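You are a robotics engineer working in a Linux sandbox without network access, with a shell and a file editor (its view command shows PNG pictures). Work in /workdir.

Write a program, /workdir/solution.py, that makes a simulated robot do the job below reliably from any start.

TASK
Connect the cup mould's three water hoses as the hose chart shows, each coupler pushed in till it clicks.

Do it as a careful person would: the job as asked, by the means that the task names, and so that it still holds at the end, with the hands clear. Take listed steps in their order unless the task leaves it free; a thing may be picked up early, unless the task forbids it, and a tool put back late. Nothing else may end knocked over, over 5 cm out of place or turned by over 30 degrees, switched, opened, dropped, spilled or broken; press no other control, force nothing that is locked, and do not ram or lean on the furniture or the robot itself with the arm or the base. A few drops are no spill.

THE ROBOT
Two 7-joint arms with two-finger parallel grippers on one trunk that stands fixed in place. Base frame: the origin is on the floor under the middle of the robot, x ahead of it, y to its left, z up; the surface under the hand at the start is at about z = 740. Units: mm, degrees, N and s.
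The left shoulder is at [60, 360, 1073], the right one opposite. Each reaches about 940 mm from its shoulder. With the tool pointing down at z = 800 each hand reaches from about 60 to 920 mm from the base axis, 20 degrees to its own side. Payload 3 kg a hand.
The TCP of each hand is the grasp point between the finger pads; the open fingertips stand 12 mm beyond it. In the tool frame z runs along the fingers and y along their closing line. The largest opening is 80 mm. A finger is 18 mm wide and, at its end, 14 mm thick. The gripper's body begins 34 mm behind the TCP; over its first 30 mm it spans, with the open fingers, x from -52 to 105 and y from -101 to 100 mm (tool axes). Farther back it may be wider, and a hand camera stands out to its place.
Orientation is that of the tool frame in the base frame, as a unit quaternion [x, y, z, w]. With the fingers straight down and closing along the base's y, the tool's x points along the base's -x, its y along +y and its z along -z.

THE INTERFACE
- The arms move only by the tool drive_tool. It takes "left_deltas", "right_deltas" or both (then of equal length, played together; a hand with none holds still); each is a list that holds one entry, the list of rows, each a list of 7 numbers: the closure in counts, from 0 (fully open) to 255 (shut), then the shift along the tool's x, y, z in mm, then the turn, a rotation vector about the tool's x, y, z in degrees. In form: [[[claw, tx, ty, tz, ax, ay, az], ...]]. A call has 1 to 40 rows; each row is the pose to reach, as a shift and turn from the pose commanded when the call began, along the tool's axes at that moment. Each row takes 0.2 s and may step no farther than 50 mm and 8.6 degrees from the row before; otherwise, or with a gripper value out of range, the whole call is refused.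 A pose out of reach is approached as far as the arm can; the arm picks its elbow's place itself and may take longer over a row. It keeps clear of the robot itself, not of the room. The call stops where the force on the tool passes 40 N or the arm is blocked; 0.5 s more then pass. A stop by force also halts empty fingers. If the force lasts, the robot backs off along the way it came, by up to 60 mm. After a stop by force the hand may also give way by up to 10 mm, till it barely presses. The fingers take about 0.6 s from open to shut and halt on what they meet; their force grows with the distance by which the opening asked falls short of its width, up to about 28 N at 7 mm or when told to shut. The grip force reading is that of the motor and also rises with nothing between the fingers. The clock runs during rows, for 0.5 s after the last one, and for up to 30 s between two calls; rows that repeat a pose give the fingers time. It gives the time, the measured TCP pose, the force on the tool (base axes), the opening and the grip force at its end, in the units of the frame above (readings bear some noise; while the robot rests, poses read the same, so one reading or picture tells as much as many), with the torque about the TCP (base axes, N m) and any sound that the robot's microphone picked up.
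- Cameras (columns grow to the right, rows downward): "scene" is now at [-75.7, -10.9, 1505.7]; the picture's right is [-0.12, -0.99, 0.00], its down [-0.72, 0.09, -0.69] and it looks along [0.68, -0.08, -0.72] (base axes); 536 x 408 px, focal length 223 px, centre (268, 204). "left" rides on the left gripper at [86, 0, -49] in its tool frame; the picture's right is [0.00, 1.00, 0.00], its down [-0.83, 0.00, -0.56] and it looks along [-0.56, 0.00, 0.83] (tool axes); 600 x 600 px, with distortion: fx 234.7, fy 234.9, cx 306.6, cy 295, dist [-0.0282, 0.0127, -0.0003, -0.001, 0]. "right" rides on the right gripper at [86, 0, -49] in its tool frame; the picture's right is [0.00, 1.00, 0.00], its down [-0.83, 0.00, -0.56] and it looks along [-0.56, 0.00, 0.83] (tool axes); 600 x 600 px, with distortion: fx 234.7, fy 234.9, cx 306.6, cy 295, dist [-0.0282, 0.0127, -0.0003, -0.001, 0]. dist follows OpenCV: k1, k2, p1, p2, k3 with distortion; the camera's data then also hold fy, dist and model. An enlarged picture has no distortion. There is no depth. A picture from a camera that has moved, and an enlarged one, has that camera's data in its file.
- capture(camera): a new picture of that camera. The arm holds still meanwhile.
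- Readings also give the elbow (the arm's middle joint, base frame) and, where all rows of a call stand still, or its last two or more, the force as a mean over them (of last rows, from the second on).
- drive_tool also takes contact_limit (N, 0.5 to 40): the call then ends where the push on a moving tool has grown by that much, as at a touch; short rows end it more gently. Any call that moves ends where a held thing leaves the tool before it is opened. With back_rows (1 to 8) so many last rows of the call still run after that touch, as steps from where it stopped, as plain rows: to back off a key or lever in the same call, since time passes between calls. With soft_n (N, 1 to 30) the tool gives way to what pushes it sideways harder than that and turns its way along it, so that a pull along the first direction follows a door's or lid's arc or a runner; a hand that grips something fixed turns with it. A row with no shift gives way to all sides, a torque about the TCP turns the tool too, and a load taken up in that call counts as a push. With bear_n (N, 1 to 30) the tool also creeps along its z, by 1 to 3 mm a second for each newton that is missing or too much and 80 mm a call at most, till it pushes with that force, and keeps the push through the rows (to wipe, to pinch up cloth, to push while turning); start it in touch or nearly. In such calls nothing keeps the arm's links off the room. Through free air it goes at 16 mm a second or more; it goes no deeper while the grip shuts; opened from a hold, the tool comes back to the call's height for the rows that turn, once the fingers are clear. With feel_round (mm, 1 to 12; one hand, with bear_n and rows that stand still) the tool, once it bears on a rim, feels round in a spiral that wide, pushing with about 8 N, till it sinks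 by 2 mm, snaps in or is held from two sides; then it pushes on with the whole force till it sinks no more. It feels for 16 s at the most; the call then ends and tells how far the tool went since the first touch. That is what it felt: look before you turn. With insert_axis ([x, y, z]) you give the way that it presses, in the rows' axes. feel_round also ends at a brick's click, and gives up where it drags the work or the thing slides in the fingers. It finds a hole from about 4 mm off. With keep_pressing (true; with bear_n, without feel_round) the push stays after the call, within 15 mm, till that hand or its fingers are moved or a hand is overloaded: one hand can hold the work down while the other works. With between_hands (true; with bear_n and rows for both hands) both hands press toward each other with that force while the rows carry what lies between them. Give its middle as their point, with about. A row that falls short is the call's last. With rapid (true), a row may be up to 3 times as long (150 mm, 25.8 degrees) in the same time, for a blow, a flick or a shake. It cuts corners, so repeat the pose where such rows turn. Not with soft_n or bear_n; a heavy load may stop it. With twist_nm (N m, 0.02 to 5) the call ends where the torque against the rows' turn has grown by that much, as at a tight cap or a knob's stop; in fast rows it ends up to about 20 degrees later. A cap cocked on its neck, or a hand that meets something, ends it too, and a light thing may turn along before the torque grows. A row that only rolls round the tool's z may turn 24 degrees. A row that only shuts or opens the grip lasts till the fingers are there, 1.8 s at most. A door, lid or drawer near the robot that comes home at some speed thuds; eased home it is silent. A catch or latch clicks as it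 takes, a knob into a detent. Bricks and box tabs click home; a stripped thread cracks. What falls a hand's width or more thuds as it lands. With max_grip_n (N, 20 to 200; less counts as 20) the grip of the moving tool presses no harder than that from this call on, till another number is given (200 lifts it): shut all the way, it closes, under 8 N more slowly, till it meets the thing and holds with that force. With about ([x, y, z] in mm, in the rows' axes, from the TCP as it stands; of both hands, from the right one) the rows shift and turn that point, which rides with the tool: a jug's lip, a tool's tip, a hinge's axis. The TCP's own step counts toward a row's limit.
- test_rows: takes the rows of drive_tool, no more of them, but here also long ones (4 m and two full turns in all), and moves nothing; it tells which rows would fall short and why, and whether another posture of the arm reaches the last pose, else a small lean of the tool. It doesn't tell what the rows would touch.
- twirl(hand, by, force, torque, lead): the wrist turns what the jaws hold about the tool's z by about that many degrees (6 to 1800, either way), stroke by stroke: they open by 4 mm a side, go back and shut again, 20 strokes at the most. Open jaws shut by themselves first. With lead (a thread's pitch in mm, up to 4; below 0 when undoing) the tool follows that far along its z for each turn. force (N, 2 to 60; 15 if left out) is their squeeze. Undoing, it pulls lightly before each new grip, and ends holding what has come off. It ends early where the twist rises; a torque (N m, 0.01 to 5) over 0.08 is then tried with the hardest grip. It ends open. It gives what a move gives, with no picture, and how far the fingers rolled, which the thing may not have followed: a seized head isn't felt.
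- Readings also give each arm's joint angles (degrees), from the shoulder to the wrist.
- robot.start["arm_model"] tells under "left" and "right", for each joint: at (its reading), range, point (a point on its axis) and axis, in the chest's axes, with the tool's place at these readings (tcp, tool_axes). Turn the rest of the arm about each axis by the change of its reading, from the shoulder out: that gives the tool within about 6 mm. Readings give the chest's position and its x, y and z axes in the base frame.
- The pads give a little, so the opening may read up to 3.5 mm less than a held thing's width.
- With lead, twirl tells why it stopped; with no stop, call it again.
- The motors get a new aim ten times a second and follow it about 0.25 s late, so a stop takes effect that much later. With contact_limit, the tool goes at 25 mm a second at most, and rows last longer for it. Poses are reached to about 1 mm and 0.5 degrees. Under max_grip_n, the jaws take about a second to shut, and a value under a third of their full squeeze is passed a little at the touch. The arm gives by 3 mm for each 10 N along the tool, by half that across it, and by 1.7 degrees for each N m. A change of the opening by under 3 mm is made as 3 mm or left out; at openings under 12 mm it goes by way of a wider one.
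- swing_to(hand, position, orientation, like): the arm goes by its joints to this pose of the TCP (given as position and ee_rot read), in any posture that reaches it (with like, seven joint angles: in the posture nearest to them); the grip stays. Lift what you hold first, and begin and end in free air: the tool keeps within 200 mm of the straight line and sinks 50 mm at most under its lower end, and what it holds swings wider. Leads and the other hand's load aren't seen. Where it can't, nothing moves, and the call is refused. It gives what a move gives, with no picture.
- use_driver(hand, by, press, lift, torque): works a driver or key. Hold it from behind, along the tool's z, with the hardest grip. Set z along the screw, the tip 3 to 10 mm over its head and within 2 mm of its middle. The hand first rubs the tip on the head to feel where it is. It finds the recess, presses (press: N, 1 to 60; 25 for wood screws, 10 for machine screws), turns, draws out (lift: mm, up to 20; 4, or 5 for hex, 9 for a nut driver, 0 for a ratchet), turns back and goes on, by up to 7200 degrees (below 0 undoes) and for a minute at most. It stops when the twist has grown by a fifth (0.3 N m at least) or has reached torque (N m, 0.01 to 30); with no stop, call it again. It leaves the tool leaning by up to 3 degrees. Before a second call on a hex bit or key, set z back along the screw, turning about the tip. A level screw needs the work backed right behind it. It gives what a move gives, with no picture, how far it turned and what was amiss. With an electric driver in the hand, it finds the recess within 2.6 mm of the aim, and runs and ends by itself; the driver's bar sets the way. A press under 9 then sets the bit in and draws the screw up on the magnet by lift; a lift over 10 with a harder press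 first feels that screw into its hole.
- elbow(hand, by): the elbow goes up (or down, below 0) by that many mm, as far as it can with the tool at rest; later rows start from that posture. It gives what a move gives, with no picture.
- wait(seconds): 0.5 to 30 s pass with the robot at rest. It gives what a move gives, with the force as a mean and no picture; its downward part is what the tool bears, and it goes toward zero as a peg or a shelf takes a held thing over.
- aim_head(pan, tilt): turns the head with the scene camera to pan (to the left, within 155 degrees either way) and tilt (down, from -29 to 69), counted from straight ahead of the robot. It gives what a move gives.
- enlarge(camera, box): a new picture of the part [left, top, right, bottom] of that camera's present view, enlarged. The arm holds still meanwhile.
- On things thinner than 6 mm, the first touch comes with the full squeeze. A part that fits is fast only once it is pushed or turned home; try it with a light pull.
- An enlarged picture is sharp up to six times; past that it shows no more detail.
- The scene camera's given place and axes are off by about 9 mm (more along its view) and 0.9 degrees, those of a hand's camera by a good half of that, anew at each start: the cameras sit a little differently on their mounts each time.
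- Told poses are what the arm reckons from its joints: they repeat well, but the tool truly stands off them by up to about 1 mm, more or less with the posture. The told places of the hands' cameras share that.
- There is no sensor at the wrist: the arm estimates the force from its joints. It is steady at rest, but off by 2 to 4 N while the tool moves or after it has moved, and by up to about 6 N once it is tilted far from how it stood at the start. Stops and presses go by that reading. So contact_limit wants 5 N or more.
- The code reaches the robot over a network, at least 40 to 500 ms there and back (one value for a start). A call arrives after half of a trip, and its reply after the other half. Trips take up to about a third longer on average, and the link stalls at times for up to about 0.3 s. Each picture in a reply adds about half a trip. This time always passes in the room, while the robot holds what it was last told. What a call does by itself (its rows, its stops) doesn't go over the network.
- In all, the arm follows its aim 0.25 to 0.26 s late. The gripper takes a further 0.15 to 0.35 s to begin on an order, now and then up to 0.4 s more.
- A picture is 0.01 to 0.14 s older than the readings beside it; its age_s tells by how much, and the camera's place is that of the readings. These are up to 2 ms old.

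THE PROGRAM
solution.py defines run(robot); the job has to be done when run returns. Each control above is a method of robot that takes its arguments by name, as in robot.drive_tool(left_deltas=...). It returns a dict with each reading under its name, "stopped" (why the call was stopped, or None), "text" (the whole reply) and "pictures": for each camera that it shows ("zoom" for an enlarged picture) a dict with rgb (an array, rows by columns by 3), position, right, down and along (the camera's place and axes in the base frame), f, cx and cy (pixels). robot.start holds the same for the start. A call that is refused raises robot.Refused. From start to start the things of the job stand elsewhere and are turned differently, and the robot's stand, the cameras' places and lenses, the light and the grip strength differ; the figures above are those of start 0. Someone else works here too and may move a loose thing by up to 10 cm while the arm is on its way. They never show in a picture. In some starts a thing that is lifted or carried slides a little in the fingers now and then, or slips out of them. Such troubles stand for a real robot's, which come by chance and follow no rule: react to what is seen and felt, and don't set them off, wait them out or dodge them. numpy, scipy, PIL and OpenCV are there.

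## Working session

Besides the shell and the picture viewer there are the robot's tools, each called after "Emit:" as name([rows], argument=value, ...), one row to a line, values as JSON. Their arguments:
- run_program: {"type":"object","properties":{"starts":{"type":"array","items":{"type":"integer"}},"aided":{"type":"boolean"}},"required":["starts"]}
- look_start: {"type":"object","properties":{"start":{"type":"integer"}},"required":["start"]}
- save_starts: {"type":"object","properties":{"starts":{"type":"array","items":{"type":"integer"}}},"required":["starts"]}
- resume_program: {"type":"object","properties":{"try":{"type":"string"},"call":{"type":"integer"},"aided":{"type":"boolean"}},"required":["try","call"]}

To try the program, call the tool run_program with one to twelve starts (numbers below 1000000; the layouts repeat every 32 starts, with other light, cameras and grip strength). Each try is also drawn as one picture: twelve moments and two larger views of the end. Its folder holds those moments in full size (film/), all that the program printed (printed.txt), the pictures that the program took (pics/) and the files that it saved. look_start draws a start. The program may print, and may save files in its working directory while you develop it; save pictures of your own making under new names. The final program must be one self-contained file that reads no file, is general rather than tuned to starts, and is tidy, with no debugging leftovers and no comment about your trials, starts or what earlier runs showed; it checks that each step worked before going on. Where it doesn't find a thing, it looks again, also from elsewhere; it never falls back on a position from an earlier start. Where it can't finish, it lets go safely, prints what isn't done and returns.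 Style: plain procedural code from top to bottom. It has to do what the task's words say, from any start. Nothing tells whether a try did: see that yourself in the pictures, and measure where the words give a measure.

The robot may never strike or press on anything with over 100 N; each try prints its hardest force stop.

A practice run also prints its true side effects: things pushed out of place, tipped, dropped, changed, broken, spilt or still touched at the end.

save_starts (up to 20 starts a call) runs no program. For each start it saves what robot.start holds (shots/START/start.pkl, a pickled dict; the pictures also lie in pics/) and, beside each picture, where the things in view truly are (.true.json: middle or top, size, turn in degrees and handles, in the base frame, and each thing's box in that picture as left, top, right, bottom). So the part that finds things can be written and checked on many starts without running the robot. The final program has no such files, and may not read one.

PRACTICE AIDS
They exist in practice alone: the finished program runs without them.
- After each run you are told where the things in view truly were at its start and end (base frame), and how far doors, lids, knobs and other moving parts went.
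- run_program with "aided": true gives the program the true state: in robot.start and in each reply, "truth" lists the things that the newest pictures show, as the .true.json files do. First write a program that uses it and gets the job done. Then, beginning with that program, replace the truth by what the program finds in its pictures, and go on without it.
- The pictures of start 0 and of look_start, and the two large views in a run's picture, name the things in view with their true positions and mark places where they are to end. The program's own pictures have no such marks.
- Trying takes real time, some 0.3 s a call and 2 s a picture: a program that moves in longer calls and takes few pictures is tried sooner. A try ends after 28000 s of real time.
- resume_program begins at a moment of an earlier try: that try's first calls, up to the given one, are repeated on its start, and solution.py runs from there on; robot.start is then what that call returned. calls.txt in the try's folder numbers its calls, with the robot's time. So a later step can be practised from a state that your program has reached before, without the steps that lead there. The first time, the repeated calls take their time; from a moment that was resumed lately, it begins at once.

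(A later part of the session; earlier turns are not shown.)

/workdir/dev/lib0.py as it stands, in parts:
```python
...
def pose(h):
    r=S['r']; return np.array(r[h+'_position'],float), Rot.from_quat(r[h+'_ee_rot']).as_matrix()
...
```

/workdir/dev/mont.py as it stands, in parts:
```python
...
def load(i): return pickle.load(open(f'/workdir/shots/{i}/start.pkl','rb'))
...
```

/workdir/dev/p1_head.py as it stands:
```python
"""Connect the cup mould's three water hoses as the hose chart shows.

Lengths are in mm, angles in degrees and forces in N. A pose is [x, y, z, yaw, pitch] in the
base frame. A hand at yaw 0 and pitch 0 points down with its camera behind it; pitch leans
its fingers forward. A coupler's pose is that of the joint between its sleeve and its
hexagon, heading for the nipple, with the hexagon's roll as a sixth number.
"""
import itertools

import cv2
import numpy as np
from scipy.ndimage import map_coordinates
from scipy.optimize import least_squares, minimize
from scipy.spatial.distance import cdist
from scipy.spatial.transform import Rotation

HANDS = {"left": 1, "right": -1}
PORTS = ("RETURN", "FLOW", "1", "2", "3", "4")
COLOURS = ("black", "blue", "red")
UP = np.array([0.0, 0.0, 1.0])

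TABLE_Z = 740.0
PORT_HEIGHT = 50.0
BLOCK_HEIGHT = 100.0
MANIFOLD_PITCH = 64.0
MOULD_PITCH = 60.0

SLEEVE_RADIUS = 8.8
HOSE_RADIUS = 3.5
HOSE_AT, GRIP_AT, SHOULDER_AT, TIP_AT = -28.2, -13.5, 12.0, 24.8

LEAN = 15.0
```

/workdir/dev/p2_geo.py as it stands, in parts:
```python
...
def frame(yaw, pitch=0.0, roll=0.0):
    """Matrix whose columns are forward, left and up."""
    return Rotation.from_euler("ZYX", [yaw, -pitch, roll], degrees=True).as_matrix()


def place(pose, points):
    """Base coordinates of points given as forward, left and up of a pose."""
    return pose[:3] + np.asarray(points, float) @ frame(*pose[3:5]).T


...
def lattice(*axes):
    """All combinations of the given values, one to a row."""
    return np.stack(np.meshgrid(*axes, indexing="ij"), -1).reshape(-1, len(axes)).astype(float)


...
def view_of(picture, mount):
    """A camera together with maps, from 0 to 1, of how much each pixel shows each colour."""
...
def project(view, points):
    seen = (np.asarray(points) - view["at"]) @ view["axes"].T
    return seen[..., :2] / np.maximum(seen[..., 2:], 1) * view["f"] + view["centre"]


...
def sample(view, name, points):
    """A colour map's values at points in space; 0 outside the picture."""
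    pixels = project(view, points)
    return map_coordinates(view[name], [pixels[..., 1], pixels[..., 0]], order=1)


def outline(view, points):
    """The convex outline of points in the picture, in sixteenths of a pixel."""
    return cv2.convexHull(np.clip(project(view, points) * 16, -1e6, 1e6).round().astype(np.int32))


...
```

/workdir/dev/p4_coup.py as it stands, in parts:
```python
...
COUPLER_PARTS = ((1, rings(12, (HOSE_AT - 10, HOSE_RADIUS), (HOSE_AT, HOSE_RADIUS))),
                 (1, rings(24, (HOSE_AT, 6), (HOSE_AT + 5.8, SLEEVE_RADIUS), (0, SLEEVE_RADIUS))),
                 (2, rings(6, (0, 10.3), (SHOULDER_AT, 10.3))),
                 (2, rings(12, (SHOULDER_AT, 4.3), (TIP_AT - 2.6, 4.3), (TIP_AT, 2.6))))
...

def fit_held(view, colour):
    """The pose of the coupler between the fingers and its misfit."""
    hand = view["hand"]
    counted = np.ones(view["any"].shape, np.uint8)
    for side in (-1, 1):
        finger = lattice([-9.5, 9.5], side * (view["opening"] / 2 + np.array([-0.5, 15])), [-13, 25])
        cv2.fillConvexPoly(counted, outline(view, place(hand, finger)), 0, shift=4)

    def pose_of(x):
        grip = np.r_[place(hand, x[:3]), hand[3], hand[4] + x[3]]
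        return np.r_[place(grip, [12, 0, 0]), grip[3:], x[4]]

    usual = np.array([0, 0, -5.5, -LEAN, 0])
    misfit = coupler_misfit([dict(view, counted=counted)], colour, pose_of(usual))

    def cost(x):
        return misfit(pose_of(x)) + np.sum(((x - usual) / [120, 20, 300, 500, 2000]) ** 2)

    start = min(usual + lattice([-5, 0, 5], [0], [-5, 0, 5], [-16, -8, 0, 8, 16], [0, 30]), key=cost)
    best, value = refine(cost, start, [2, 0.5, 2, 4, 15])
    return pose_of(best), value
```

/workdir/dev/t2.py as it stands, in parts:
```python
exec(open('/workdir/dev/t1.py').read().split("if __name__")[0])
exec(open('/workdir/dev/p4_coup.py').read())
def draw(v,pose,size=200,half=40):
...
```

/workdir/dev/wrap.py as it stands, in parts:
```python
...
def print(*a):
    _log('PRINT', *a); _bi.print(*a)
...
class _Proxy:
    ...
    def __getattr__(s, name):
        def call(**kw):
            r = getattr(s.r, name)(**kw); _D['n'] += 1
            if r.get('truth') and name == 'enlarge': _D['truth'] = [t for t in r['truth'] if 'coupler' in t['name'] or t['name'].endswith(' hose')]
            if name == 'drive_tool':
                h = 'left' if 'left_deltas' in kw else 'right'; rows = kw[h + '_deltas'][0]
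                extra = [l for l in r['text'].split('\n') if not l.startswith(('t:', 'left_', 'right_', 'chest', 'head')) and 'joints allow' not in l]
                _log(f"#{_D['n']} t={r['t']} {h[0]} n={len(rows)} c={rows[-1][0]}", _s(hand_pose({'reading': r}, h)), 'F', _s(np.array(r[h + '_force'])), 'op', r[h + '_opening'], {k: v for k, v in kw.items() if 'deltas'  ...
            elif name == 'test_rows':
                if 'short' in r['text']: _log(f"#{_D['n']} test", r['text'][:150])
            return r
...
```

Emit:
run_program(starts=[2,11], aided=true)

```text
start 2: the program ran to its end; ended at 250 s after 204 calls; force stops 8, the hardest at 49 N; side effects: none; picture: runs/008_start2/film.png
truly, at the start (base frame, mm): blue hose middle [508.0, 193.0, 745.0]; blue coupler middle [626.0, 235.0, 749.0], turned -6.0 degrees; blue coupler middle [614.0, 126.0, 749.0], turned -8.0 degrees; black hose middle [535.0, 21.0, 745.0]; black coupler middle [657.0, 51.0, 749.0], turned -12.0 degrees; black coupler middle [634.0, -57.0, 749.0], turned -11.0 degrees; red hose middle [603.0, -202.0, 745.0]; red coupler middle [731.0, -116.0, 749.0], turned 5.0 degrees; red coupler middle [732.0, -287.0, 749.0], turned -14.0 degrees
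truly, at the end (base frame, mm): blue hose middle [615.0, 37.0, 745.0]; blue coupler middle [719.0, 124.0, 749.0], turned 19.0 degrees; blue coupler middle [733.0, -24.0, 749.0], turned -6.0 degrees; black hose middle [616.0, -90.0, 746.0]; black coupler middle [728.0, -77.0, 749.0], turned -29.0 degrees; black coupler middle [725.0, -123.0, 750.0], turned -173.0 degrees; red hose middle [620.0, -2.0, 749.0]; red coupler middle [736.0, 154.0, 749.0], turned 122.0 degrees; red coupler middle [734.0, -151.0, 749.0], turned 46.0 degrees; finger pad middle [558.0, -616.0, 755.0], turned -90.0 degrees; steel dowel middle [640.0, -605.0, 768.0], turned -90.0 degrees; dowel block middle [668.0, -605.0, 751.0], turned -90.0 degrees; steel dowel middle [696.0, -605.0, 768.0], turned -90.0 degrees; gripper finger middle [558.0, -728.0, 780.0], turned 90.0 degrees; riser block middle [598.0, 770.0, 762.0], turned -90.0 degrees

start 11: the program crashed; ended at 221 s after 146 calls; force stops 5, the hardest at 58 N; side effects: none; picture: runs/008_start11/film.png
truly, at the start (base frame, mm): blue hose middle [544.0, 204.0, 745.0]; blue coupler middle [669.0, 219.0, 749.0], turned -18.0 degrees; blue coupler middle [633.0, 115.0, 749.0], turned -21.0 degrees; black hose middle [499.0, -17.0, 745.0]; black coupler middle [606.0, 50.0, 749.0], turned 6.0 degrees; black coupler middle [617.0, -60.0, 749.0], turned 7.0 degrees; red hose middle [513.0, -292.0, 745.0]; red coupler middle [593.0, -161.0, 749.0], turned 30.0 degrees; red coupler middle [665.0, -315.0, 749.0], turned 11.0 degrees
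truly, at the end (base frame, mm): blue hose middle [564.0, 36.0, 745.0]; blue coupler middle [665.0, 127.0, 749.0], turned 21.0 degrees; blue coupler middle [685.0, -19.0, 749.0], turned -7.0 degrees; black hose middle [563.0, -146.0, 747.0]; black coupler middle [667.0, -58.0, 749.0], turned 1.0 degrees; black coupler middle [680.0, -218.0, 749.0], turned -120.0 degrees; red hose middle [513.0, -292.0, 745.0]; red coupler middle [593.0, -161.0, 749.0], turned 29.0 degrees; red coupler middle [665.0, -315.0, 749.0], turned 11.0 degrees; finger pad middle [508.0, -616.0, 755.0], turned -90.0 degrees; steel dowel middle [590.0, -605.0, 768.0], turned -90.0 degrees; dowel block middle [618.0, -605.0, 751.0], turned -90.0 degrees; steel dowel middle [646.0, -605.0, 768.0], turned -90.0 degrees; hose chart middle [943.0, -32.0, 873.0], turned -90.0 degrees; gripper finger middle [508.0, -728.0, 780.0], turned 90.0 degrees
Traceback (most recent call last):
  File "solution.py", line 554, in run
    p = _Proxy(robot); _run(p)
                       ~~~~^^^
  File "solution.py", line 469, in run
    move(robot, job, hand, [g], 30, 4, contact_limit=8)
    ~~~~^^^^^^^^^^^^^^^^^^^^^^^^^^^^^^^^^^^^^^^^^^^^^^^
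  File "solution.py", line 372, in move
    job["reading"] = robot.drive_tool(**rows_to(job, hand, way[first:first + 24], opening), **options)
                     ~~~~~~~~~~~~~~~~^^^^^^^^^^^^^^^^^^^^^^^^^^^^^^^^^^^^^^^^^^^^^^^^^^^^^^^^^^^^^^^^^
  File "solution.py", line 520, in call
    r = getattr(s.r, name)(**kw); _D['n'] += 1
Refused: row 1 steps farther than a row can; nothing moved
```

```bash
cd /workdir/runs; sed -n '22,90p' 008_start2/log.txt | cut -c1-230
```

```text
= find_couplers view27 (arr(8, 3)) -> ((blue [630.,234.4,752.,-4.,0.,0.] 3.49) (blue [616.,124.4,752.,-4.,0.,0.] 3.44) (black [636.1,-56.8,752.,-12.,0.,0.] 3.44) (black [658.1,49.2,752.,-12.,0.,0.] 3.40) (red [734.,-283.6,752.,-4.
#28 t=43.9 r n=6 c=0 [687.9,44.,866.6,-12.,-5.2] F [0.8,-1.4,1.3] op 79.9  
= find_couplers view29 (arr(8, 3)) -> ((black [658.1,49.2,752.,-12.,0.,0.] 3.53) (blue [616.1,125.2,752.,-12.,0.,0.] 3.20) (black [640.4,-51.9,752.,-20.,0.,0.] 2.88) (black [753.1,-104.8,752.,-148.,0.,0.] 2.66)) 
#30 t=46.0 r n=3 c=159 [645.5,51.9,813.8,-12.2,15.2] F [-0.6,-0.1,0.2] op 30.2  
= fit_coupler (view29 view31) black [658.1,49.2,752.,-12.,0.,0.] -> ([658.2,51.,749.3,-11.7,1.6,-0.3] -1.02) err [-0.3,0.3,0.3] tilt 90
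#32 t=47.6 r n=1 c=159 [644.7,53.5,776.8,-12.,14.8] F [0.6,0.,-0.5] op 30.2  
#33 t=49.5 r n=6 c=159 [645.,53.2,754.5,-11.3,15.1] F [0.8,-0.6,1.7] op 30.2 {'contact_limit': 8} 
#34 t=51.0 r n=2 c=255 [645.,53.3,754.5,-11.3,15.1] F [0.9,-0.5,1.7] op 16.8  
#35 t=53.1 r n=4 c=255 [645.1,53.9,808.5,-11.7,15.2] F [2.,0.5,-0.4] op 16.8  
= fit_held view36 black -> ([653.8,52.1,796.4,-11.7,-19.9,33.9] -0.43) err [-4.6,1.3,-6.1] tilt 90
#37 t=56.5 r n=11 c=255 [717.2,-79.2,789.5,-0.3,14.8] F [1.2,-0.4,0.7] op 16.8  
= fit_held view38 black -> ([712.,-77.6,790.5,-0.3,36.6,1.5] -0.90) err [-18.2,1.4,5.6] tilt 90
seen [ 0.  -0.4  0.1]
tip [18.2  1.6 11.6]
at [756.5 -80.6 786.    0.2 -21.8]
#39 t=58.5 r n=7 c=255 [727.9,-79.3,788.,0.,2.6] F [1.5,0.5,-0.4] op 16.8  ['stops so far: 1, the hardest at 40 N', 'stopped in row 4 (right hand): the force on the tool passed its limit at 40 N (the readings are from after the st
#40 t=59.6 r n=6 c=255 [726.4,-78.4,789.1,0.1,0.6] F [-2.4,0.1,2.4] op 16.8  ['stops so far: 2, the hardest at 45 N', 'stopped in row 3 (right hand): the force on the tool passed its limit at 45 N (the readings are from after the 
= fit_held view41 black -> ([732.4,-78.,782.7,0.1,-5.3,2.8] -0.66) err [-6.1,-0.,1.8] tilt 76
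#42 t=61.0 r n=1 c=255 [726.3,-78.5,789.2,-0.,0.6] F [-3.2,-0.5,1.] op 16.8  ['stops so far: 2, the hardest at 45 N']
#43 t=61.8 r n=1 c=255 [726.6,-78.5,788.8,-0.,0.9] F [-10.,-1.4,1.1] op 16.8  ['stops so far: 2, the hardest at 45 N']
#44 t=62.6 r n=1 c=255 [726.8,-78.5,788.7,-0.,1.1] F [-13.6,-1.8,0.4] op 16.8  ['stops so far: 2, the hardest at 45 N']
#45 t=63.4 r n=1 c=255 [726.9,-78.5,788.6,-0.,1.1] F [-17.6,-2.4,-0.6] op 16.8  ['stops so far: 2, the hardest at 45 N']
#46 t=64.3 r n=1 c=255 [727.,-78.5,788.3,-0.,1.5] F [-21.8,-5.,-0.5] op 16.8  ['stops so far: 2, the hardest at 45 N']
#47 t=65.1 r n=1 c=255 [727.2,-78.5,788.1,-0.,1.6] F [-25.,-5.9,-0.2] op 16.8  ['stops so far: 2, the hardest at 45 N']
#48 t=65.9 r n=1 c=255 [727.5,-78.5,787.8,-0.,2.1] F [-30.8,-7.,-1.3] op 16.8  ['stops so far: 2, the hardest at 45 N']
= fit_held view49 black -> ([731.4,-78.2,782.8,-0.,-6.1,7.8] -0.68) err [-8.1,-0.2,3.] tilt 77
#50 t=67.3 r n=1 c=255 [727.2,-78.5,788.1,-0.1,1.7] F [-26.,-6.5,-1.3] op 16.8  ['stops so far: 2, the hardest at 45 N']
#51 t=68.1 r n=1 c=255 [727.1,-78.5,788.3,-0.,1.5] F [-21.1,-4.7,-1.5] op 16.8  ['stops so far: 2, the hardest at 45 N']
#52 t=68.9 r n=1 c=255 [727.,-78.5,788.3,-0.,1.4] F [-18.5,-4.,-0.2] op 16.8  ['stops so far: 2, the hardest at 45 N']
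#53 t=69.7 r n=1 c=255 [726.8,-78.5,788.5,-0.,1.1] F [-15.,-3.5,-0.2] op 16.8  ['stops so far: 2, the hardest at 45 N']
#54 t=70.5 r n=1 c=255 [726.7,-78.5,788.8,-0.,0.8] F [-9.4,-2.9,-0.5] op 16.8  ['stops so far: 2, the hardest at 45 N']
#55 t=72.3 r n=2 c=153 [726.9,-78.5,788.9,-0.,1.] F [1.4,-1.8,0.2] op 31.7  ['stops so far: 2, the hardest at 45 N']
#56 t=74.3 r n=6 c=153 [690.,-78.1,890.9,-0.,0.5] F [1.1,-0.5,0.2] op 31.7  ['stops so far: 2, the hardest at 45 N']
#57 t=76.0 r n=5 c=0 [588.2,-42.9,1040.3,0.1,-15.1] F [1.1,0.4,0.6] op 79.7  ['stops so far: 2, the hardest at 45 N']
= find_couplers view58 (arr(8, 3)) -> ((blue [630.,234.4,752.,-4.,0.,0.] 3.50) (blue [616.,124.4,752.,-4.,0.,0.] 3.44) (red [734.,-283.6,752.,-4.,0.,0.] 3.41) (black [700.,-106.4,752.,4.,0.,0.] 3.34) (red [740.,-120.4,752.,4.,0.,0
#59 t=78.3 r n=6 c=0 [730.,-103.9,866.9,4.,-5.2] F [0.4,0.5,2.] op 79.7  ['stops so far: 2, the hardest at 45 N']
= find_couplers view60 (arr(8, 3)) -> ((red [740.,-120.4,752.,4.,0.,0.] 3.53) (black [700.,-106.4,752.,4.,0.,0.] 3.52) (black [716.7,-81.2,752.,-28.,0.,0.] 3.48)) 
#61 t=80.3 r n=3 c=159 [687.6,-108.,813.8,4.,14.9] F [1.1,0.7,0.8] op 30.0  ['stops so far: 2, the hardest at 45 N']
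= fit_coupler (view60 view62) black [700.,-106.4,752.,4.,0.,0.] -> ([696.9,-107.8,750.2,4.6,1.2,26.1] -0.92) err [-1.6,1.1,1.2] tilt 90
#63 t=81.7 r n=1 c=159 [683.6,-109.1,777.1,4.8,15.2] F [0.7,0.7,0.5] op 30.0  ['stops so far: 2, the hardest at 45 N']
#64 t=83.6 r n=6 c=159 [683.1,-108.9,761.2,4.6,15.] F [0.9,-0.6,3.3] op 30.0 {'contact_limit': 8} ['stops so far: 2, the hardest at 45 N', "stopped in row 6 (right hand): the force on the tool changed by as much as was asked; the 
#65 t=85.0 r n=2 c=255 [683.3,-108.8,761.3,4.6,15.] F [1.4,0.,3.9] op 16.3  ['stops so far: 2, the hardest at 45 N']
#66 t=86.4 r n=4 c=255 [683.1,-110.1,808.2,4.2,15.2] F [0.,-0.9,-0.6] op 16.3  ['stops so far: 2, the hardest at 45 N']
= fit_held view67 black -> ([694.4,-108.7,796.8,4.2,3.5,-3.8] -0.46) err [-3.,0.2,-0.3] tilt 91
#68 t=89.4 r n=8 c=255 [718.7,-198.6,789.7,0.6,14.7] F [1.4,0.6,0.2] op 16.3  ['stops so far: 2, the hardest at 45 N']
= fit_held view69 black -> ([716.4,-199.5,787.8,0.6,46.4,-69.6] -1.03) err [-16.6,-1.5,8.7] tilt 90
seen [ 0.  -0.5  0.2]
tip [18.4 -0.9 11.7]
at [ 756.3 -198.2  789.4    0.2  -31.6]
#70 t=91.3 r n=7 c=255 [727.2,-198.,789.2,0.2,1.6] F [0.9,-0.5,-0.4] op 16.3  ['stops so far: 3, the hardest at 45 N', 'stopped in row 4 (right hand): the force on the tool passed its limit at 40 N (the readings are from after the
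#71 t=92.3 r n=6 c=255 [725.6,-197.,789.8,-0.,-0.7] F [-0.8,-1.6,-0.1] op 16.3  ['stops so far: 4, the hardest at 45 N', 'stopped in row 3 (right hand): the force on the tool passed its limit at 40 N (the readings are from after t
= fit_held view72 black -> ([731.9,-196.9,777.1,-0.,-10.5,-0.8] -0.66) err [-4.6,0.1,2.3] tilt 75
#73 t=95.8 r n=22 c=255 [726.,-196.8,789.2,-0.,-0.2] F [-2.4,0.4,-0.1] op 16.3 {'contact_limit': 26} ['stops so far: 4, the hardest at 45 N', "stopped in row 11 (right hand): the force on the tool changed by as much as was asked; 
= fit_held view74 black -> ([731.5,-196.8,777.1,-0.,-10.3,-2.9] -0.65) err [-5.,0.2,2.4] tilt 75
#75 t=97.2 r n=1 c=255 [725.,-196.6,789.8,-0.,-1.] F [-1.2,0.3,-0.5] op 16.3  ['stops so far: 4, the hardest at 45 N']
#76 t=98.0 r n=1 c=255 [723.4,-196.4,788.5,-0.,-1.1] F [1.6,-0.9,-0.2] op 16.3  ['stops so far: 4, the hardest at 45 N']
#77 t=98.8 r n=1 c=255 [722.,-196.2,786.8,-0.,-1.1] F [1.6,-0.6,0.5] op 16.3  ['stops so far: 4, the hardest at 45 N']
#78 t=99.6 r n=1 c=255 [720.5,-196.1,786.8,-0.,-1.1] F [1.5,-0.5,0.9] op 16.3  ['stops so far: 4, the hardest at 45 N']
#79 t=100.4 r n=1 c=255 [719.4,-196.,785.8,-0.,-1.1] F [1.6,-0.6,1.1] op 16.3  ['stops so far: 4, the hardest at 45 N']
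#80 t=101.8 r n=2 c=153 [719.5,-196.,785.9,-0.,-1.1] F [1.6,-0.4,1.5] op 32.4  ['stops so far: 4, the hardest at 45 N']
#81 t=103.6 r n=6 c=153 [679.2,-196.5,885.5,-0.,-1.1] F [1.1,-0.6,-0.5] op 32.4  ['stops so far: 4, the hardest at 45 N']
#82 t=107.0 r n=12 c=0 [450.5,-471.4,1048.1,0.2,0.1] F [2.5,0.7,1.9] op 79.7  ['stops so far: 4, the hardest at 45 N']
#83 t=110.8 l n=12 c=0 [588.7,19.,1041.,-0.,-14.9] F [1.8,-0.4,0.3] op 79.9  ['stops so far: 4, the hardest at 45 N']
= find_couplers view84 (arr(8, 3)) -> ((blue [630.,234.4,752.,-4.,0.,0.] 3.46) (red [734.,-284.4,752.,4.,0.,0.] 3.38) (blue [618.,126.4,752.,-4.,0.,0.] 3.34) (black [734.,-196.4,752.,4.,0.,0.] 3.31) (red [740.,-119.6,752.,-4.,0.,0
#85 t=113.4 l n=8 c=0 [658.8,232.,867.6,-4.3,-5.3] F [0.1,0.1,0.1] op 79.9  ['stops so far: 4, the hardest at 45 N']
= find_couplers view86 (arr(8, 3)) -> ((blue [628.,236.4,752.,-4.,0.,0.] 3.53) (blue [618.,130.4,752.,-4.,0.,0.] 2.53)) 
#87 t=114.9 l n=3 c=159 [616.,238.3,814.6,-3.7,15.2] F [0.5,-0.9,0.9] op 30.7  ['stops so far: 4, the hardest at 45 N']
= fit_coupler (view86 view88) blue [628.,236.4,752.,-4.,0.,0.] -> ([628.6,235.7,748.6,-6.4,1.,-0.5] -0.99) err [1.1,0.8,-0.5] tilt 90
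#89 t=116.5 l n=1 c=159 [615.1,236.7,775.1,-6.5,15.1] F [0.5,0.3,0.3] op 30.7  ['stops so far: 4, the hardest at 45 N']
```

```bash
cd /workdir/dev; sed -i "s/if not l.startswith(('t:', /if not l.startswith(('t:', 'stops so', /; s/extra = \[l for/extra = [l[:110] for/" wrap.py; tail -4 ../runs/008_start11/log.txt | cut -c1-170; grep -h "fit_held.*\(blue\|red\)" ../runs/008_start2/log.txt | head -8; cat > dv.py <<'E'
import pickle,glob,time,sys,os
for f in sorted(glob.glob('/workdir/dev/p[0-9]_*.py')): exec(open(f).read())
np.set_printoptions(precision=1,suppress=True,linewidth=200)
def L(f): return pickle.load(open(f,'rb'))
def W(run,n):
    D=L(f'/workdir/runs/{run}/v{n:03d}.pkl');D['pic']['rgb']=cv2.imdecode(D['pic']['rgb'],1)
    return dict(view_of(D['pic'],D['mount']),**{k:D[k] for k in ('hand','opening','truth','ports','which','plugged')})
def draw(v,pose,size=200,half=40,name=None):
    im=v['picture']['rgb'][:,:,::-1].copy() if name is None else cv2.cvtColor(np.uint8(v[name]*255),cv2.COLOR_GRAY2BGR)
    if pose is None: return cv2.resize(im,(size,size),interpolation=cv2.INTER_AREA)
    A=frame(*pose[3:6])
    for l,p in COUPLER_PARTS: cv2.polylines(im,[outline(v,pose[:3]+p@A.T)],True,(0,255,0) if l==1 else (255,255,255),1,cv2.LINE_AA,4)
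    c=project(v,pose[:3]-A[:,0]*5);s=size/(2*half*v['f']/((pose[:3]-v['at'])@v['axes'][2]))
    return cv2.warpAffine(im,np.array([[s,0,size/2-s*c[0]],[0,s,size/2-s*c[1]]]),(size,size))
def sheet(ims,cols,name='a'):
    ims=list(ims)
    while len(ims)%cols: ims.append(ims[0]*0)
    cv2.imwrite(f'/workdir/v/{name}.png',np.vstack([np.hstack(ims[i:i+cols]) for i in range(0,len(ims),cols)]))
def lab(im,t):
    im=im.copy();cv2.putText(im,str(t),(3,14),0,.5,(0,255,255),1,cv2.LINE_AA);return im
import re
def held(run):
    return [(int(a),b) for a,b in re.findall(r'= fit_held view(\d+) (\w+)',open(f'/workdir/runs/{run}/log.txt').read())]
E
python3 - <<'E'
exec(open('/workdir/dev/dv.py').read())
ims=[]
for run,idx in (('008_start2',(0,1,5,8,9,17)),('008_start11',(0,1,5,8,9,13))):
    H=held(run)
    for i in idx:
        v=W(run,H[i][0]); ims.append(lab(v['picture']['rgb'][90:420,145:455,::-1],H[i]))
sheet(ims,6)
E
```

```text
#142 t=216.8 l n=5 c=159 [574.,-60.2,956.4,13.6,-10.3] F [0.1,-0.2,-0.4] op 29.8  ['left hand out of reach, approached as far as the arm can: row 1 (row 1: joint 1 at its
= fit_coupler (view141 view143) red [592.7,-160.8,752.,28.,0.,0.] -> ([593.5,-160.3,751.5,25.6,0.9,3.1] -1.33) err [-0.9,0.,2.5] tilt 90
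#144 t=218.8 l n=6 c=159 [575.2,-60.6,954.,13.6,-9.9] F [0.8,0.9,0.9] op 29.8  ['left hand out of reach, approached as far as the arm can: row 1 (row 1: joint 1 at its en
#145 t=220.1 l n=24 c=159 [576.4,-61.5,950.4,14.,-9.4] F [1.4,-0.2,0.] op 29.8 {'contact_limit': 8} ['left hand out of reach, approached as far as the arm can: row 2 (row
= fit_held view93 blue -> ([622.9,236.4,805.8,-6.3,18.2,32.3] -0.43) err [-4.5,1.6,1.3] tilt 90
= fit_held view95 blue -> ([728.7,151.1,784.7,-0.3,9.6,40.4] -0.47) err [-2.8,1.1,0.5] tilt 90
= fit_held view98 blue -> ([756.4,148.8,787.6,-0.1,7.2,-32.4] -0.54) err [2.9,0.8,-2.6] tilt 81
= fit_held view106 blue -> ([753.,148.3,787.7,-0.1,8.6,12.7] -0.77) err [0.6,1.3,0.5] tilt 86
= fit_held view124 blue -> ([703.6,41.,796.2,-13.5,-21.4,36.5] -0.41) err [-3.7,1.4,-6.2] tilt 90
= fit_held view126 blue -> ([722.6,-18.8,789.1,-0.4,40.5,-60.3] -0.70) err [-8.5,1.2,5.1] tilt 91
= fit_held view129 blue -> ([741.9,-23.9,778.5,-0.,-4.8,-1.2] -0.53) err [4.4,0.1,-3.4] tilt 76
= fit_held view131 blue -> ([734.7,-24.5,782.3,-0.,-7.1,0.7] -0.54) err [-3.8,0.5,0.5] tilt 76
```

View /workdir/v/a.png

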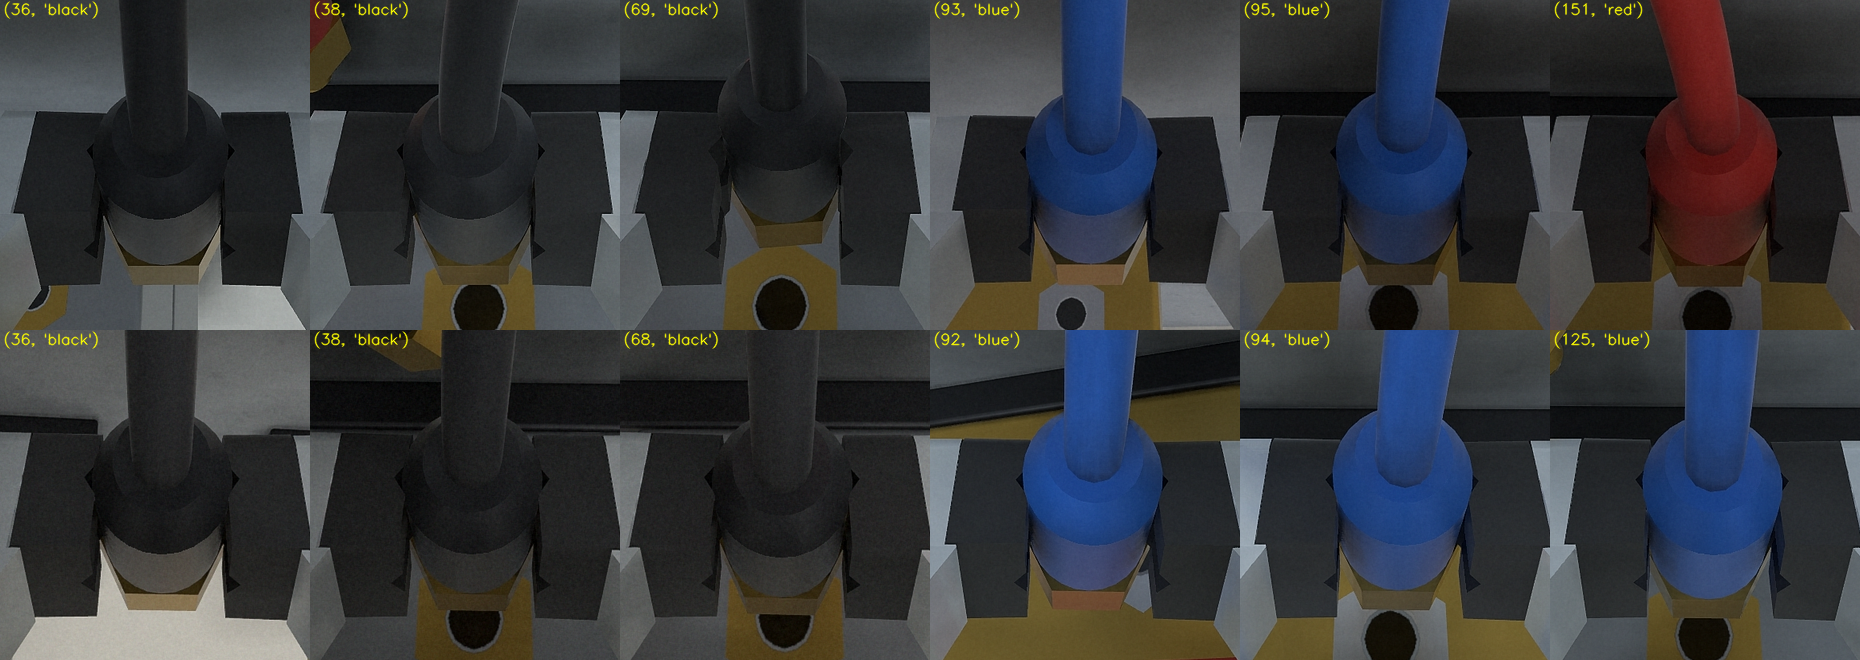

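```bash
cd /workdir/dev; tail -12 ../runs/008_start11/log.txt | head -8| cut -c1-200; sed -i "s/'op', r\[h + '_opening'\], /'op', r[h + '_opening'], 'j', _s(np.round(r[h + '_joint angles']).astype(int)), /" wrap.py
python3 - <<'E'
s=open('p4_coup.py').read()
a=s.index('def fit_held')
s=s[:a]+'''def fit_held(view, expected):
    """How the coupler sits in the fingers, and how clearly that shows. The seat is its grip
    point's offset forward, left and up from the TCP and its pitch against the hand. From
    behind, the sleeve mirrors the room, so this goes by its round edges, not its colour."""
    light = cv2.GaussianBlur(np.log(view["picture"]["rgb"] + np.float32(12)), (0, 0), 1.6)
    down, right = np.gradient(light, axis=(0, 1))
    weight = ((right ** 2 + down ** 2).sum(2) + 0.008 ** 2) ** -0.8
    edges = dict(view, upright=(right ** 2 - down ** 2).sum(2) * weight, slanted=2 * (right * down).sum(2) * weight)
    top, low = np.r_[36:145:6], np.r_[205:245:5, 300:340:5]
    along = np.r_[0 * top, np.full(len(top) + len(low), CONE_AT)] - GRIP_AT
    turn = np.radians(np.r_[top, top, low]) + [[0], [0.01]]
    arcs = np.stack([0 * turn + along, SLEEVE_RADIUS * np.cos(turn), SLEEVE_RADIUS * np.sin(turn)], -1)

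    def scores(seats):
        turns = Rotation.from_euler("Y", -seats[:, 3:], degrees=True).as_matrix()
        points, beside = place(view["hand"], seats[:, None, :3] + arcs[:, None] @ turns.transpose(0, 2, 1))
        run = project(view, beside) - project(view, points)
        slope = 2 * np.arctan2(run[..., 1], run[..., 0])
        match = -np.cos(slope) * sample(edges, "upright", points) - np.sin(slope) * sample(edges, "slanted", points)
        front, rear, under = [part.mean(1) for part in np.split(match, [len(top), 2 * len(top)], 1)]
        doubt = np.sum(((seats - expected) / [40, 10, 100, 200]) ** 2, 1)
        return front + rear + np.minimum(front, rear) + under / 2 - doubt

    seats = expected + lattice(np.r_[-9:10:3], [-0.5, 0, 0.5], np.r_[-8:8:0.4], np.r_[-24:24.1:1.5])
    seat = seats[scores(seats).argmax()]
    for size in (1, 0.5, 0.25):
        seats = seat + lattice(*[np.r_[-3:4]] * 4) * [0.8, 0.12, 0.2, 0.5] * size
        values = scores(seats)
        seat = seats[values.argmax()]
    return seat, values.max()


def held_pose(hand, seat):
    """The pose of a coupler that sits so in a hand at that pose."""
    grip = np.r_[place(hand, seat[:3]), hand[3], hand[4] + seat[3]]
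    return np.r_[place(grip, [-GRIP_AT, 0, 0]), grip[3:]]
'''
s=s.replace("HOSE_AT + 5.8","CONE_AT")
open('p4_coup.py','w').write(s)
s=open('p1_head.py').read()
s=s.replace("HOSE_AT, GRIP_AT, SHOULDER_AT, TIP_AT = -28.2, -13.5,","HOSE_AT, CONE_AT, GRIP_AT, SHOULDER_AT, TIP_AT = -28.2, -22.4, -12.0,")
open('p1_head.py','w').write(s)
E
cat > t6.py <<'E'
exec(open('/workdir/dev/dv.py').read())
ims=[]
for run in sys.argv[1:]:
    for n,c in held(run):
        v=W(run,n);t0=time.time();seat,q=fit_held(v,np.array([0,0,-5.5,-15]));p=held_pose(v['hand'],seat)
        T=[t for t in v['truth'] if 'coupler' in t['name']];t=min(T,key=lambda t:np.linalg.norm(t['centre']-p[:3]))
        print(run[4:],n,c[:3],seat,'%.2f'%q,'err',place(p,[-1.5,0,0])-t['centre'],'pitch %.1f'%p[4],t['tilt']-90,'%.1fs'%(time.time()-t0))
        ims.append(lab(draw(v,np.r_[p,0],200,17),n))
sheet(ims,10)
E
python3 t6.py 008_start2 008_start11
```

```text
#134 t=205.4 l n=1 c=255 [674.1,-16.8,791.2,0.6,4.2] F [2.1,0.2,-1.4] op 17.1  ['stops so far: 5, the hardest at 58 N']
#135 t=206.4 l n=1 c=255 [673.1,-16.9,790.3,0.6,4.2] F [2.3,0.2,-0.7] op 17.1  ['stops so far: 5, the hardest at 58 N']
#136 t=207.9 l n=2 c=153 [673.,-17.6,790.3,0.6,4.2] F [2.5,0.5,-0.5] op 31.9  ['stops so far: 5, the hardest at 58 N']
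#137 t=210.0 l n=6 c=153 [633.2,-16.4,889.9,0.6,4.2] F [2.4,-0.9,-1.4] op 31.9  ['stops so far: 5, the hardest at 58 N']
#138 t=211.8 l n=5 c=0 [537.4,15.,1041.2,0.1,-14.6] F [1.2,-0.6,-1.] op 79.4  ['stops so far: 5, the hardest at 58 N']
= find_couplers view139 (arr(8, 3)) -> ((red [592.7,-160.8,752.,28.,0.,0.] 3.50) (red [664.7,-312.8,752.,28.,0.,0.] 3.41) (black [670.1,-57.2,752.,12.,0.,0.] 3.35) (black [684.,-217.6,752.,-4.,0.,0.] 
#140 t=214.4 l n=7 c=0 [574.1,-59.7,957.6,13.2,-10.3] F [1.8,0.2,-0.4] op 79.4  ['left hand out of reach, approached as far as the arm can: row 4 (row 4: joint 1 at its end (1 is at the shoulder); sho
= find_couplers view141 (arr(8, 3)) -> ((red [592.7,-160.8,752.,28.,0.,0.] 3.53) (red [668.4,-312.1,752.,20.,0.,0.] 3.51) (blue [690.,-20.4,752.,4.,0.,0.] 3.49) (black [686.1,-218.8,752.,-12.,0.,0.] 3
start2 36 bla [  0.4   0.1  -5.7 -15.5] 1.62 err [0.2 0.5 0. ] pitch -0.3 0 0.9s
start2 38 bla [  2.4   0.1  -7.1 -15. ] 1.24 err [ 2.8 -0.1 -0.8] pitch -0.2 0 0.7s
start2 41 bla [  5.6   0.5  -6.1 -27.9] 1.14 err [ 4.4  0.2 -2.8] pitch -27.3 -14 0.7s
start2 49 bla [  6.8   0.5  -6.5 -28. ] 1.13 err [ 6. -0. -3.] pitch -25.9 -13 0.6s
start2 67 bla [ -1.    0.4 -11.7 -15.1] 1.41 err [-0.4  0.3 -0.3] pitch 0.1 1 0.6s
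start2 69 bla [  7.4   0.5 -12.8 -30.5] 1.14 err [ 7.2  0.1 -1.7] pitch -15.8 0 0.7s
start2 72 bla [ -1.8   0.6  -7.8 -31.1] 1.09 err [-2.4  0.6  1.4] pitch -31.8 -15 0.7s
start2 74 bla [  5.4   0.5 -11.9 -30.6] 1.15 err [ 5.4  0.7 -3.2] pitch -30.9 -15 0.7s
start2 93 blu [ -1.    0.5  -4.7 -15.2] 1.53 err [-0.   0.7  0. ] pitch -0.2 0 0.8s
start2 95 blu [  7.6   0.7  -7.4 -28.9] 1.44 err [ 8.6  0.3 -1.8] pitch -14.1 0 0.7s
start2 98 blu [ -2.2   0.5  -4.2 -15. ] 1.41 err [-1.6  0.1  0.7] pitch -9.8 -9 0.7s
start2 106 blu [-4.6  0.3 -4.3 -8.4] 1.40 err [-0.8  0.8  0.8] pitch -4.2 -4 0.8s
start2 124 blu [ -1.2   0.2  -5.1 -15.2] 1.56 err [-0.8  0.9  0.8] pitch -0.3 0 0.7s
start2 126 blu [  6.4   0.2  -6.5 -29. ] 1.42 err [ 6.4  0.9 -0.9] pitch -13.8 1 0.6s
start2 129 blu [ -0.6  -0.6  -4.5 -15. ] 1.36 err [-0.8  0.1  1.5] pitch -14.9 -14 0.6s
start2 131 blu [ -1.2   0.2  -4.8 -15. ] 1.37 err [-1.6  0.3  1. ] pitch -14.7 -14 0.7s
start2 149 red [ -1.4   0.4  -4.7 -15. ] 1.29 err [-0.3  1.  -0.2] pitch 0.1 1 0.7s
start2 151 red [ -1.8   0.3  -4.8 -15. ] 1.29 err [-1.   0.3  0.5] pitch -0.1 1 0.7s
start2 154 red [ -2.4   0.3  -4.  -14.8] 1.20 err [-0.8  0.8  1.5] pitch -11.7 -11 0.7s
start2 168 red [ -3.6   0.   -3.6 -14.1] 1.21 err [-1.3 -0.1  1.5] pitch -12.2 -12 0.7s
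start2 187 red [ -0.2   0.   -4.8 -15.5] 1.58 err [-0.1  1.1 -0. ] pitch -0.6 0 0.7s
start2 189 red [ -0.4  -0.3  -5.1 -15.2] 1.50 err [-0.7  0.7  0.4] pitch -0.1 1 0.6s
start2 192 red [ -0.8   0.2  -5.2 -15.2] 1.27 err [-1.1  0.4  0.7] pitch -18.7 -18 0.8s
start2 194 red [ -0.6   0.3  -4.8 -15.2] 1.25 err [-1.6  0.4  0.2] pitch -17.2 -16 0.7s
start11 36 bla [  0.2   0.2  -6.  -14.9] 1.69 err [-0.2 -0.1  0.2] pitch 0.2 0 0.7s
start11 38 bla [  0.4   0.   -5.7 -15.2] 1.26 err [-0.6  0.  -0.3] pitch -0.1 0 0.8s
start11 41 bla [  1.2  -0.5  -4.3 -24.6] 1.22 err [-0.2  0.1 -0. ] pitch -29.8 -19 0.7s
start11 48 bla [  8.8   0.1  -7.4 -24.9] 1.22 err [ 7.4  0.2 -3.9] pitch -28.7 -18 0.7s
start11 66 bla [  0.6   0.1  -5.7 -14.6] 1.67 err [-0.8 -0.5 -0.5] pitch 0.0 0 0.7s
start11 68 bla [  0.8   0.   -5.3 -14.6] 1.37 err [-0.1 -0.   0.1] pitch 0.7 1 0.7s
start11 71 bla [  0.8  -1.1  -2.5 -24.6] 0.90 err [-1.3  0.6  0.9] pitch -24.3 -14 0.7s
start11 73 bla [  7.8   0.2  -6.7 -24.5] 1.34 err [ 6.1 -0.2 -2.9] pitch -23.6 -13 0.7s
start11 92 blu [ -1.6  -0.5  -4.9 -15.8] 1.51 err [-0.7 -0.   0.8] pitch -0.8 0 0.7s
start11 94 blu [ -1.4  -0.2  -4.2 -15.8] 1.46 err [-1.  -0.9  0.7] pitch -0.7 0 0.7s
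start11 97 blu [ -2.   -0.6  -5.3 -15.9] 1.56 err [-0.9 -0.4  1.4] pitch -22.4 -22 0.6s
start11 105 blu [ -2.8  -0.6  -5.2 -24.2] 1.68 err [-0.7 -0.8  0.5] pitch -31.4 -31 0.7s
start11 123 blu [ -0.6  -0.7  -4.1 -15.5] 1.67 err [-1.  -0.1  0.5] pitch -0.7 0 0.8s
start11 125 blu [ -1.   -0.1  -4.4 -15.5] 1.51 err [-1.4 -0.7  0.6] pitch -0.6 0 0.7s
start11 128 blu [ -1.4  -0.3  -4.4 -15.5] 1.37 err [-1.8 -0.7  1.3] pitch -11.3 -11 0.7s
start11 130 blu [ -0.8  -0.5  -3.8 -15.5] 1.45 err [-1.3 -0.9  1.3] pitch -11.3 -11 0.9s
```

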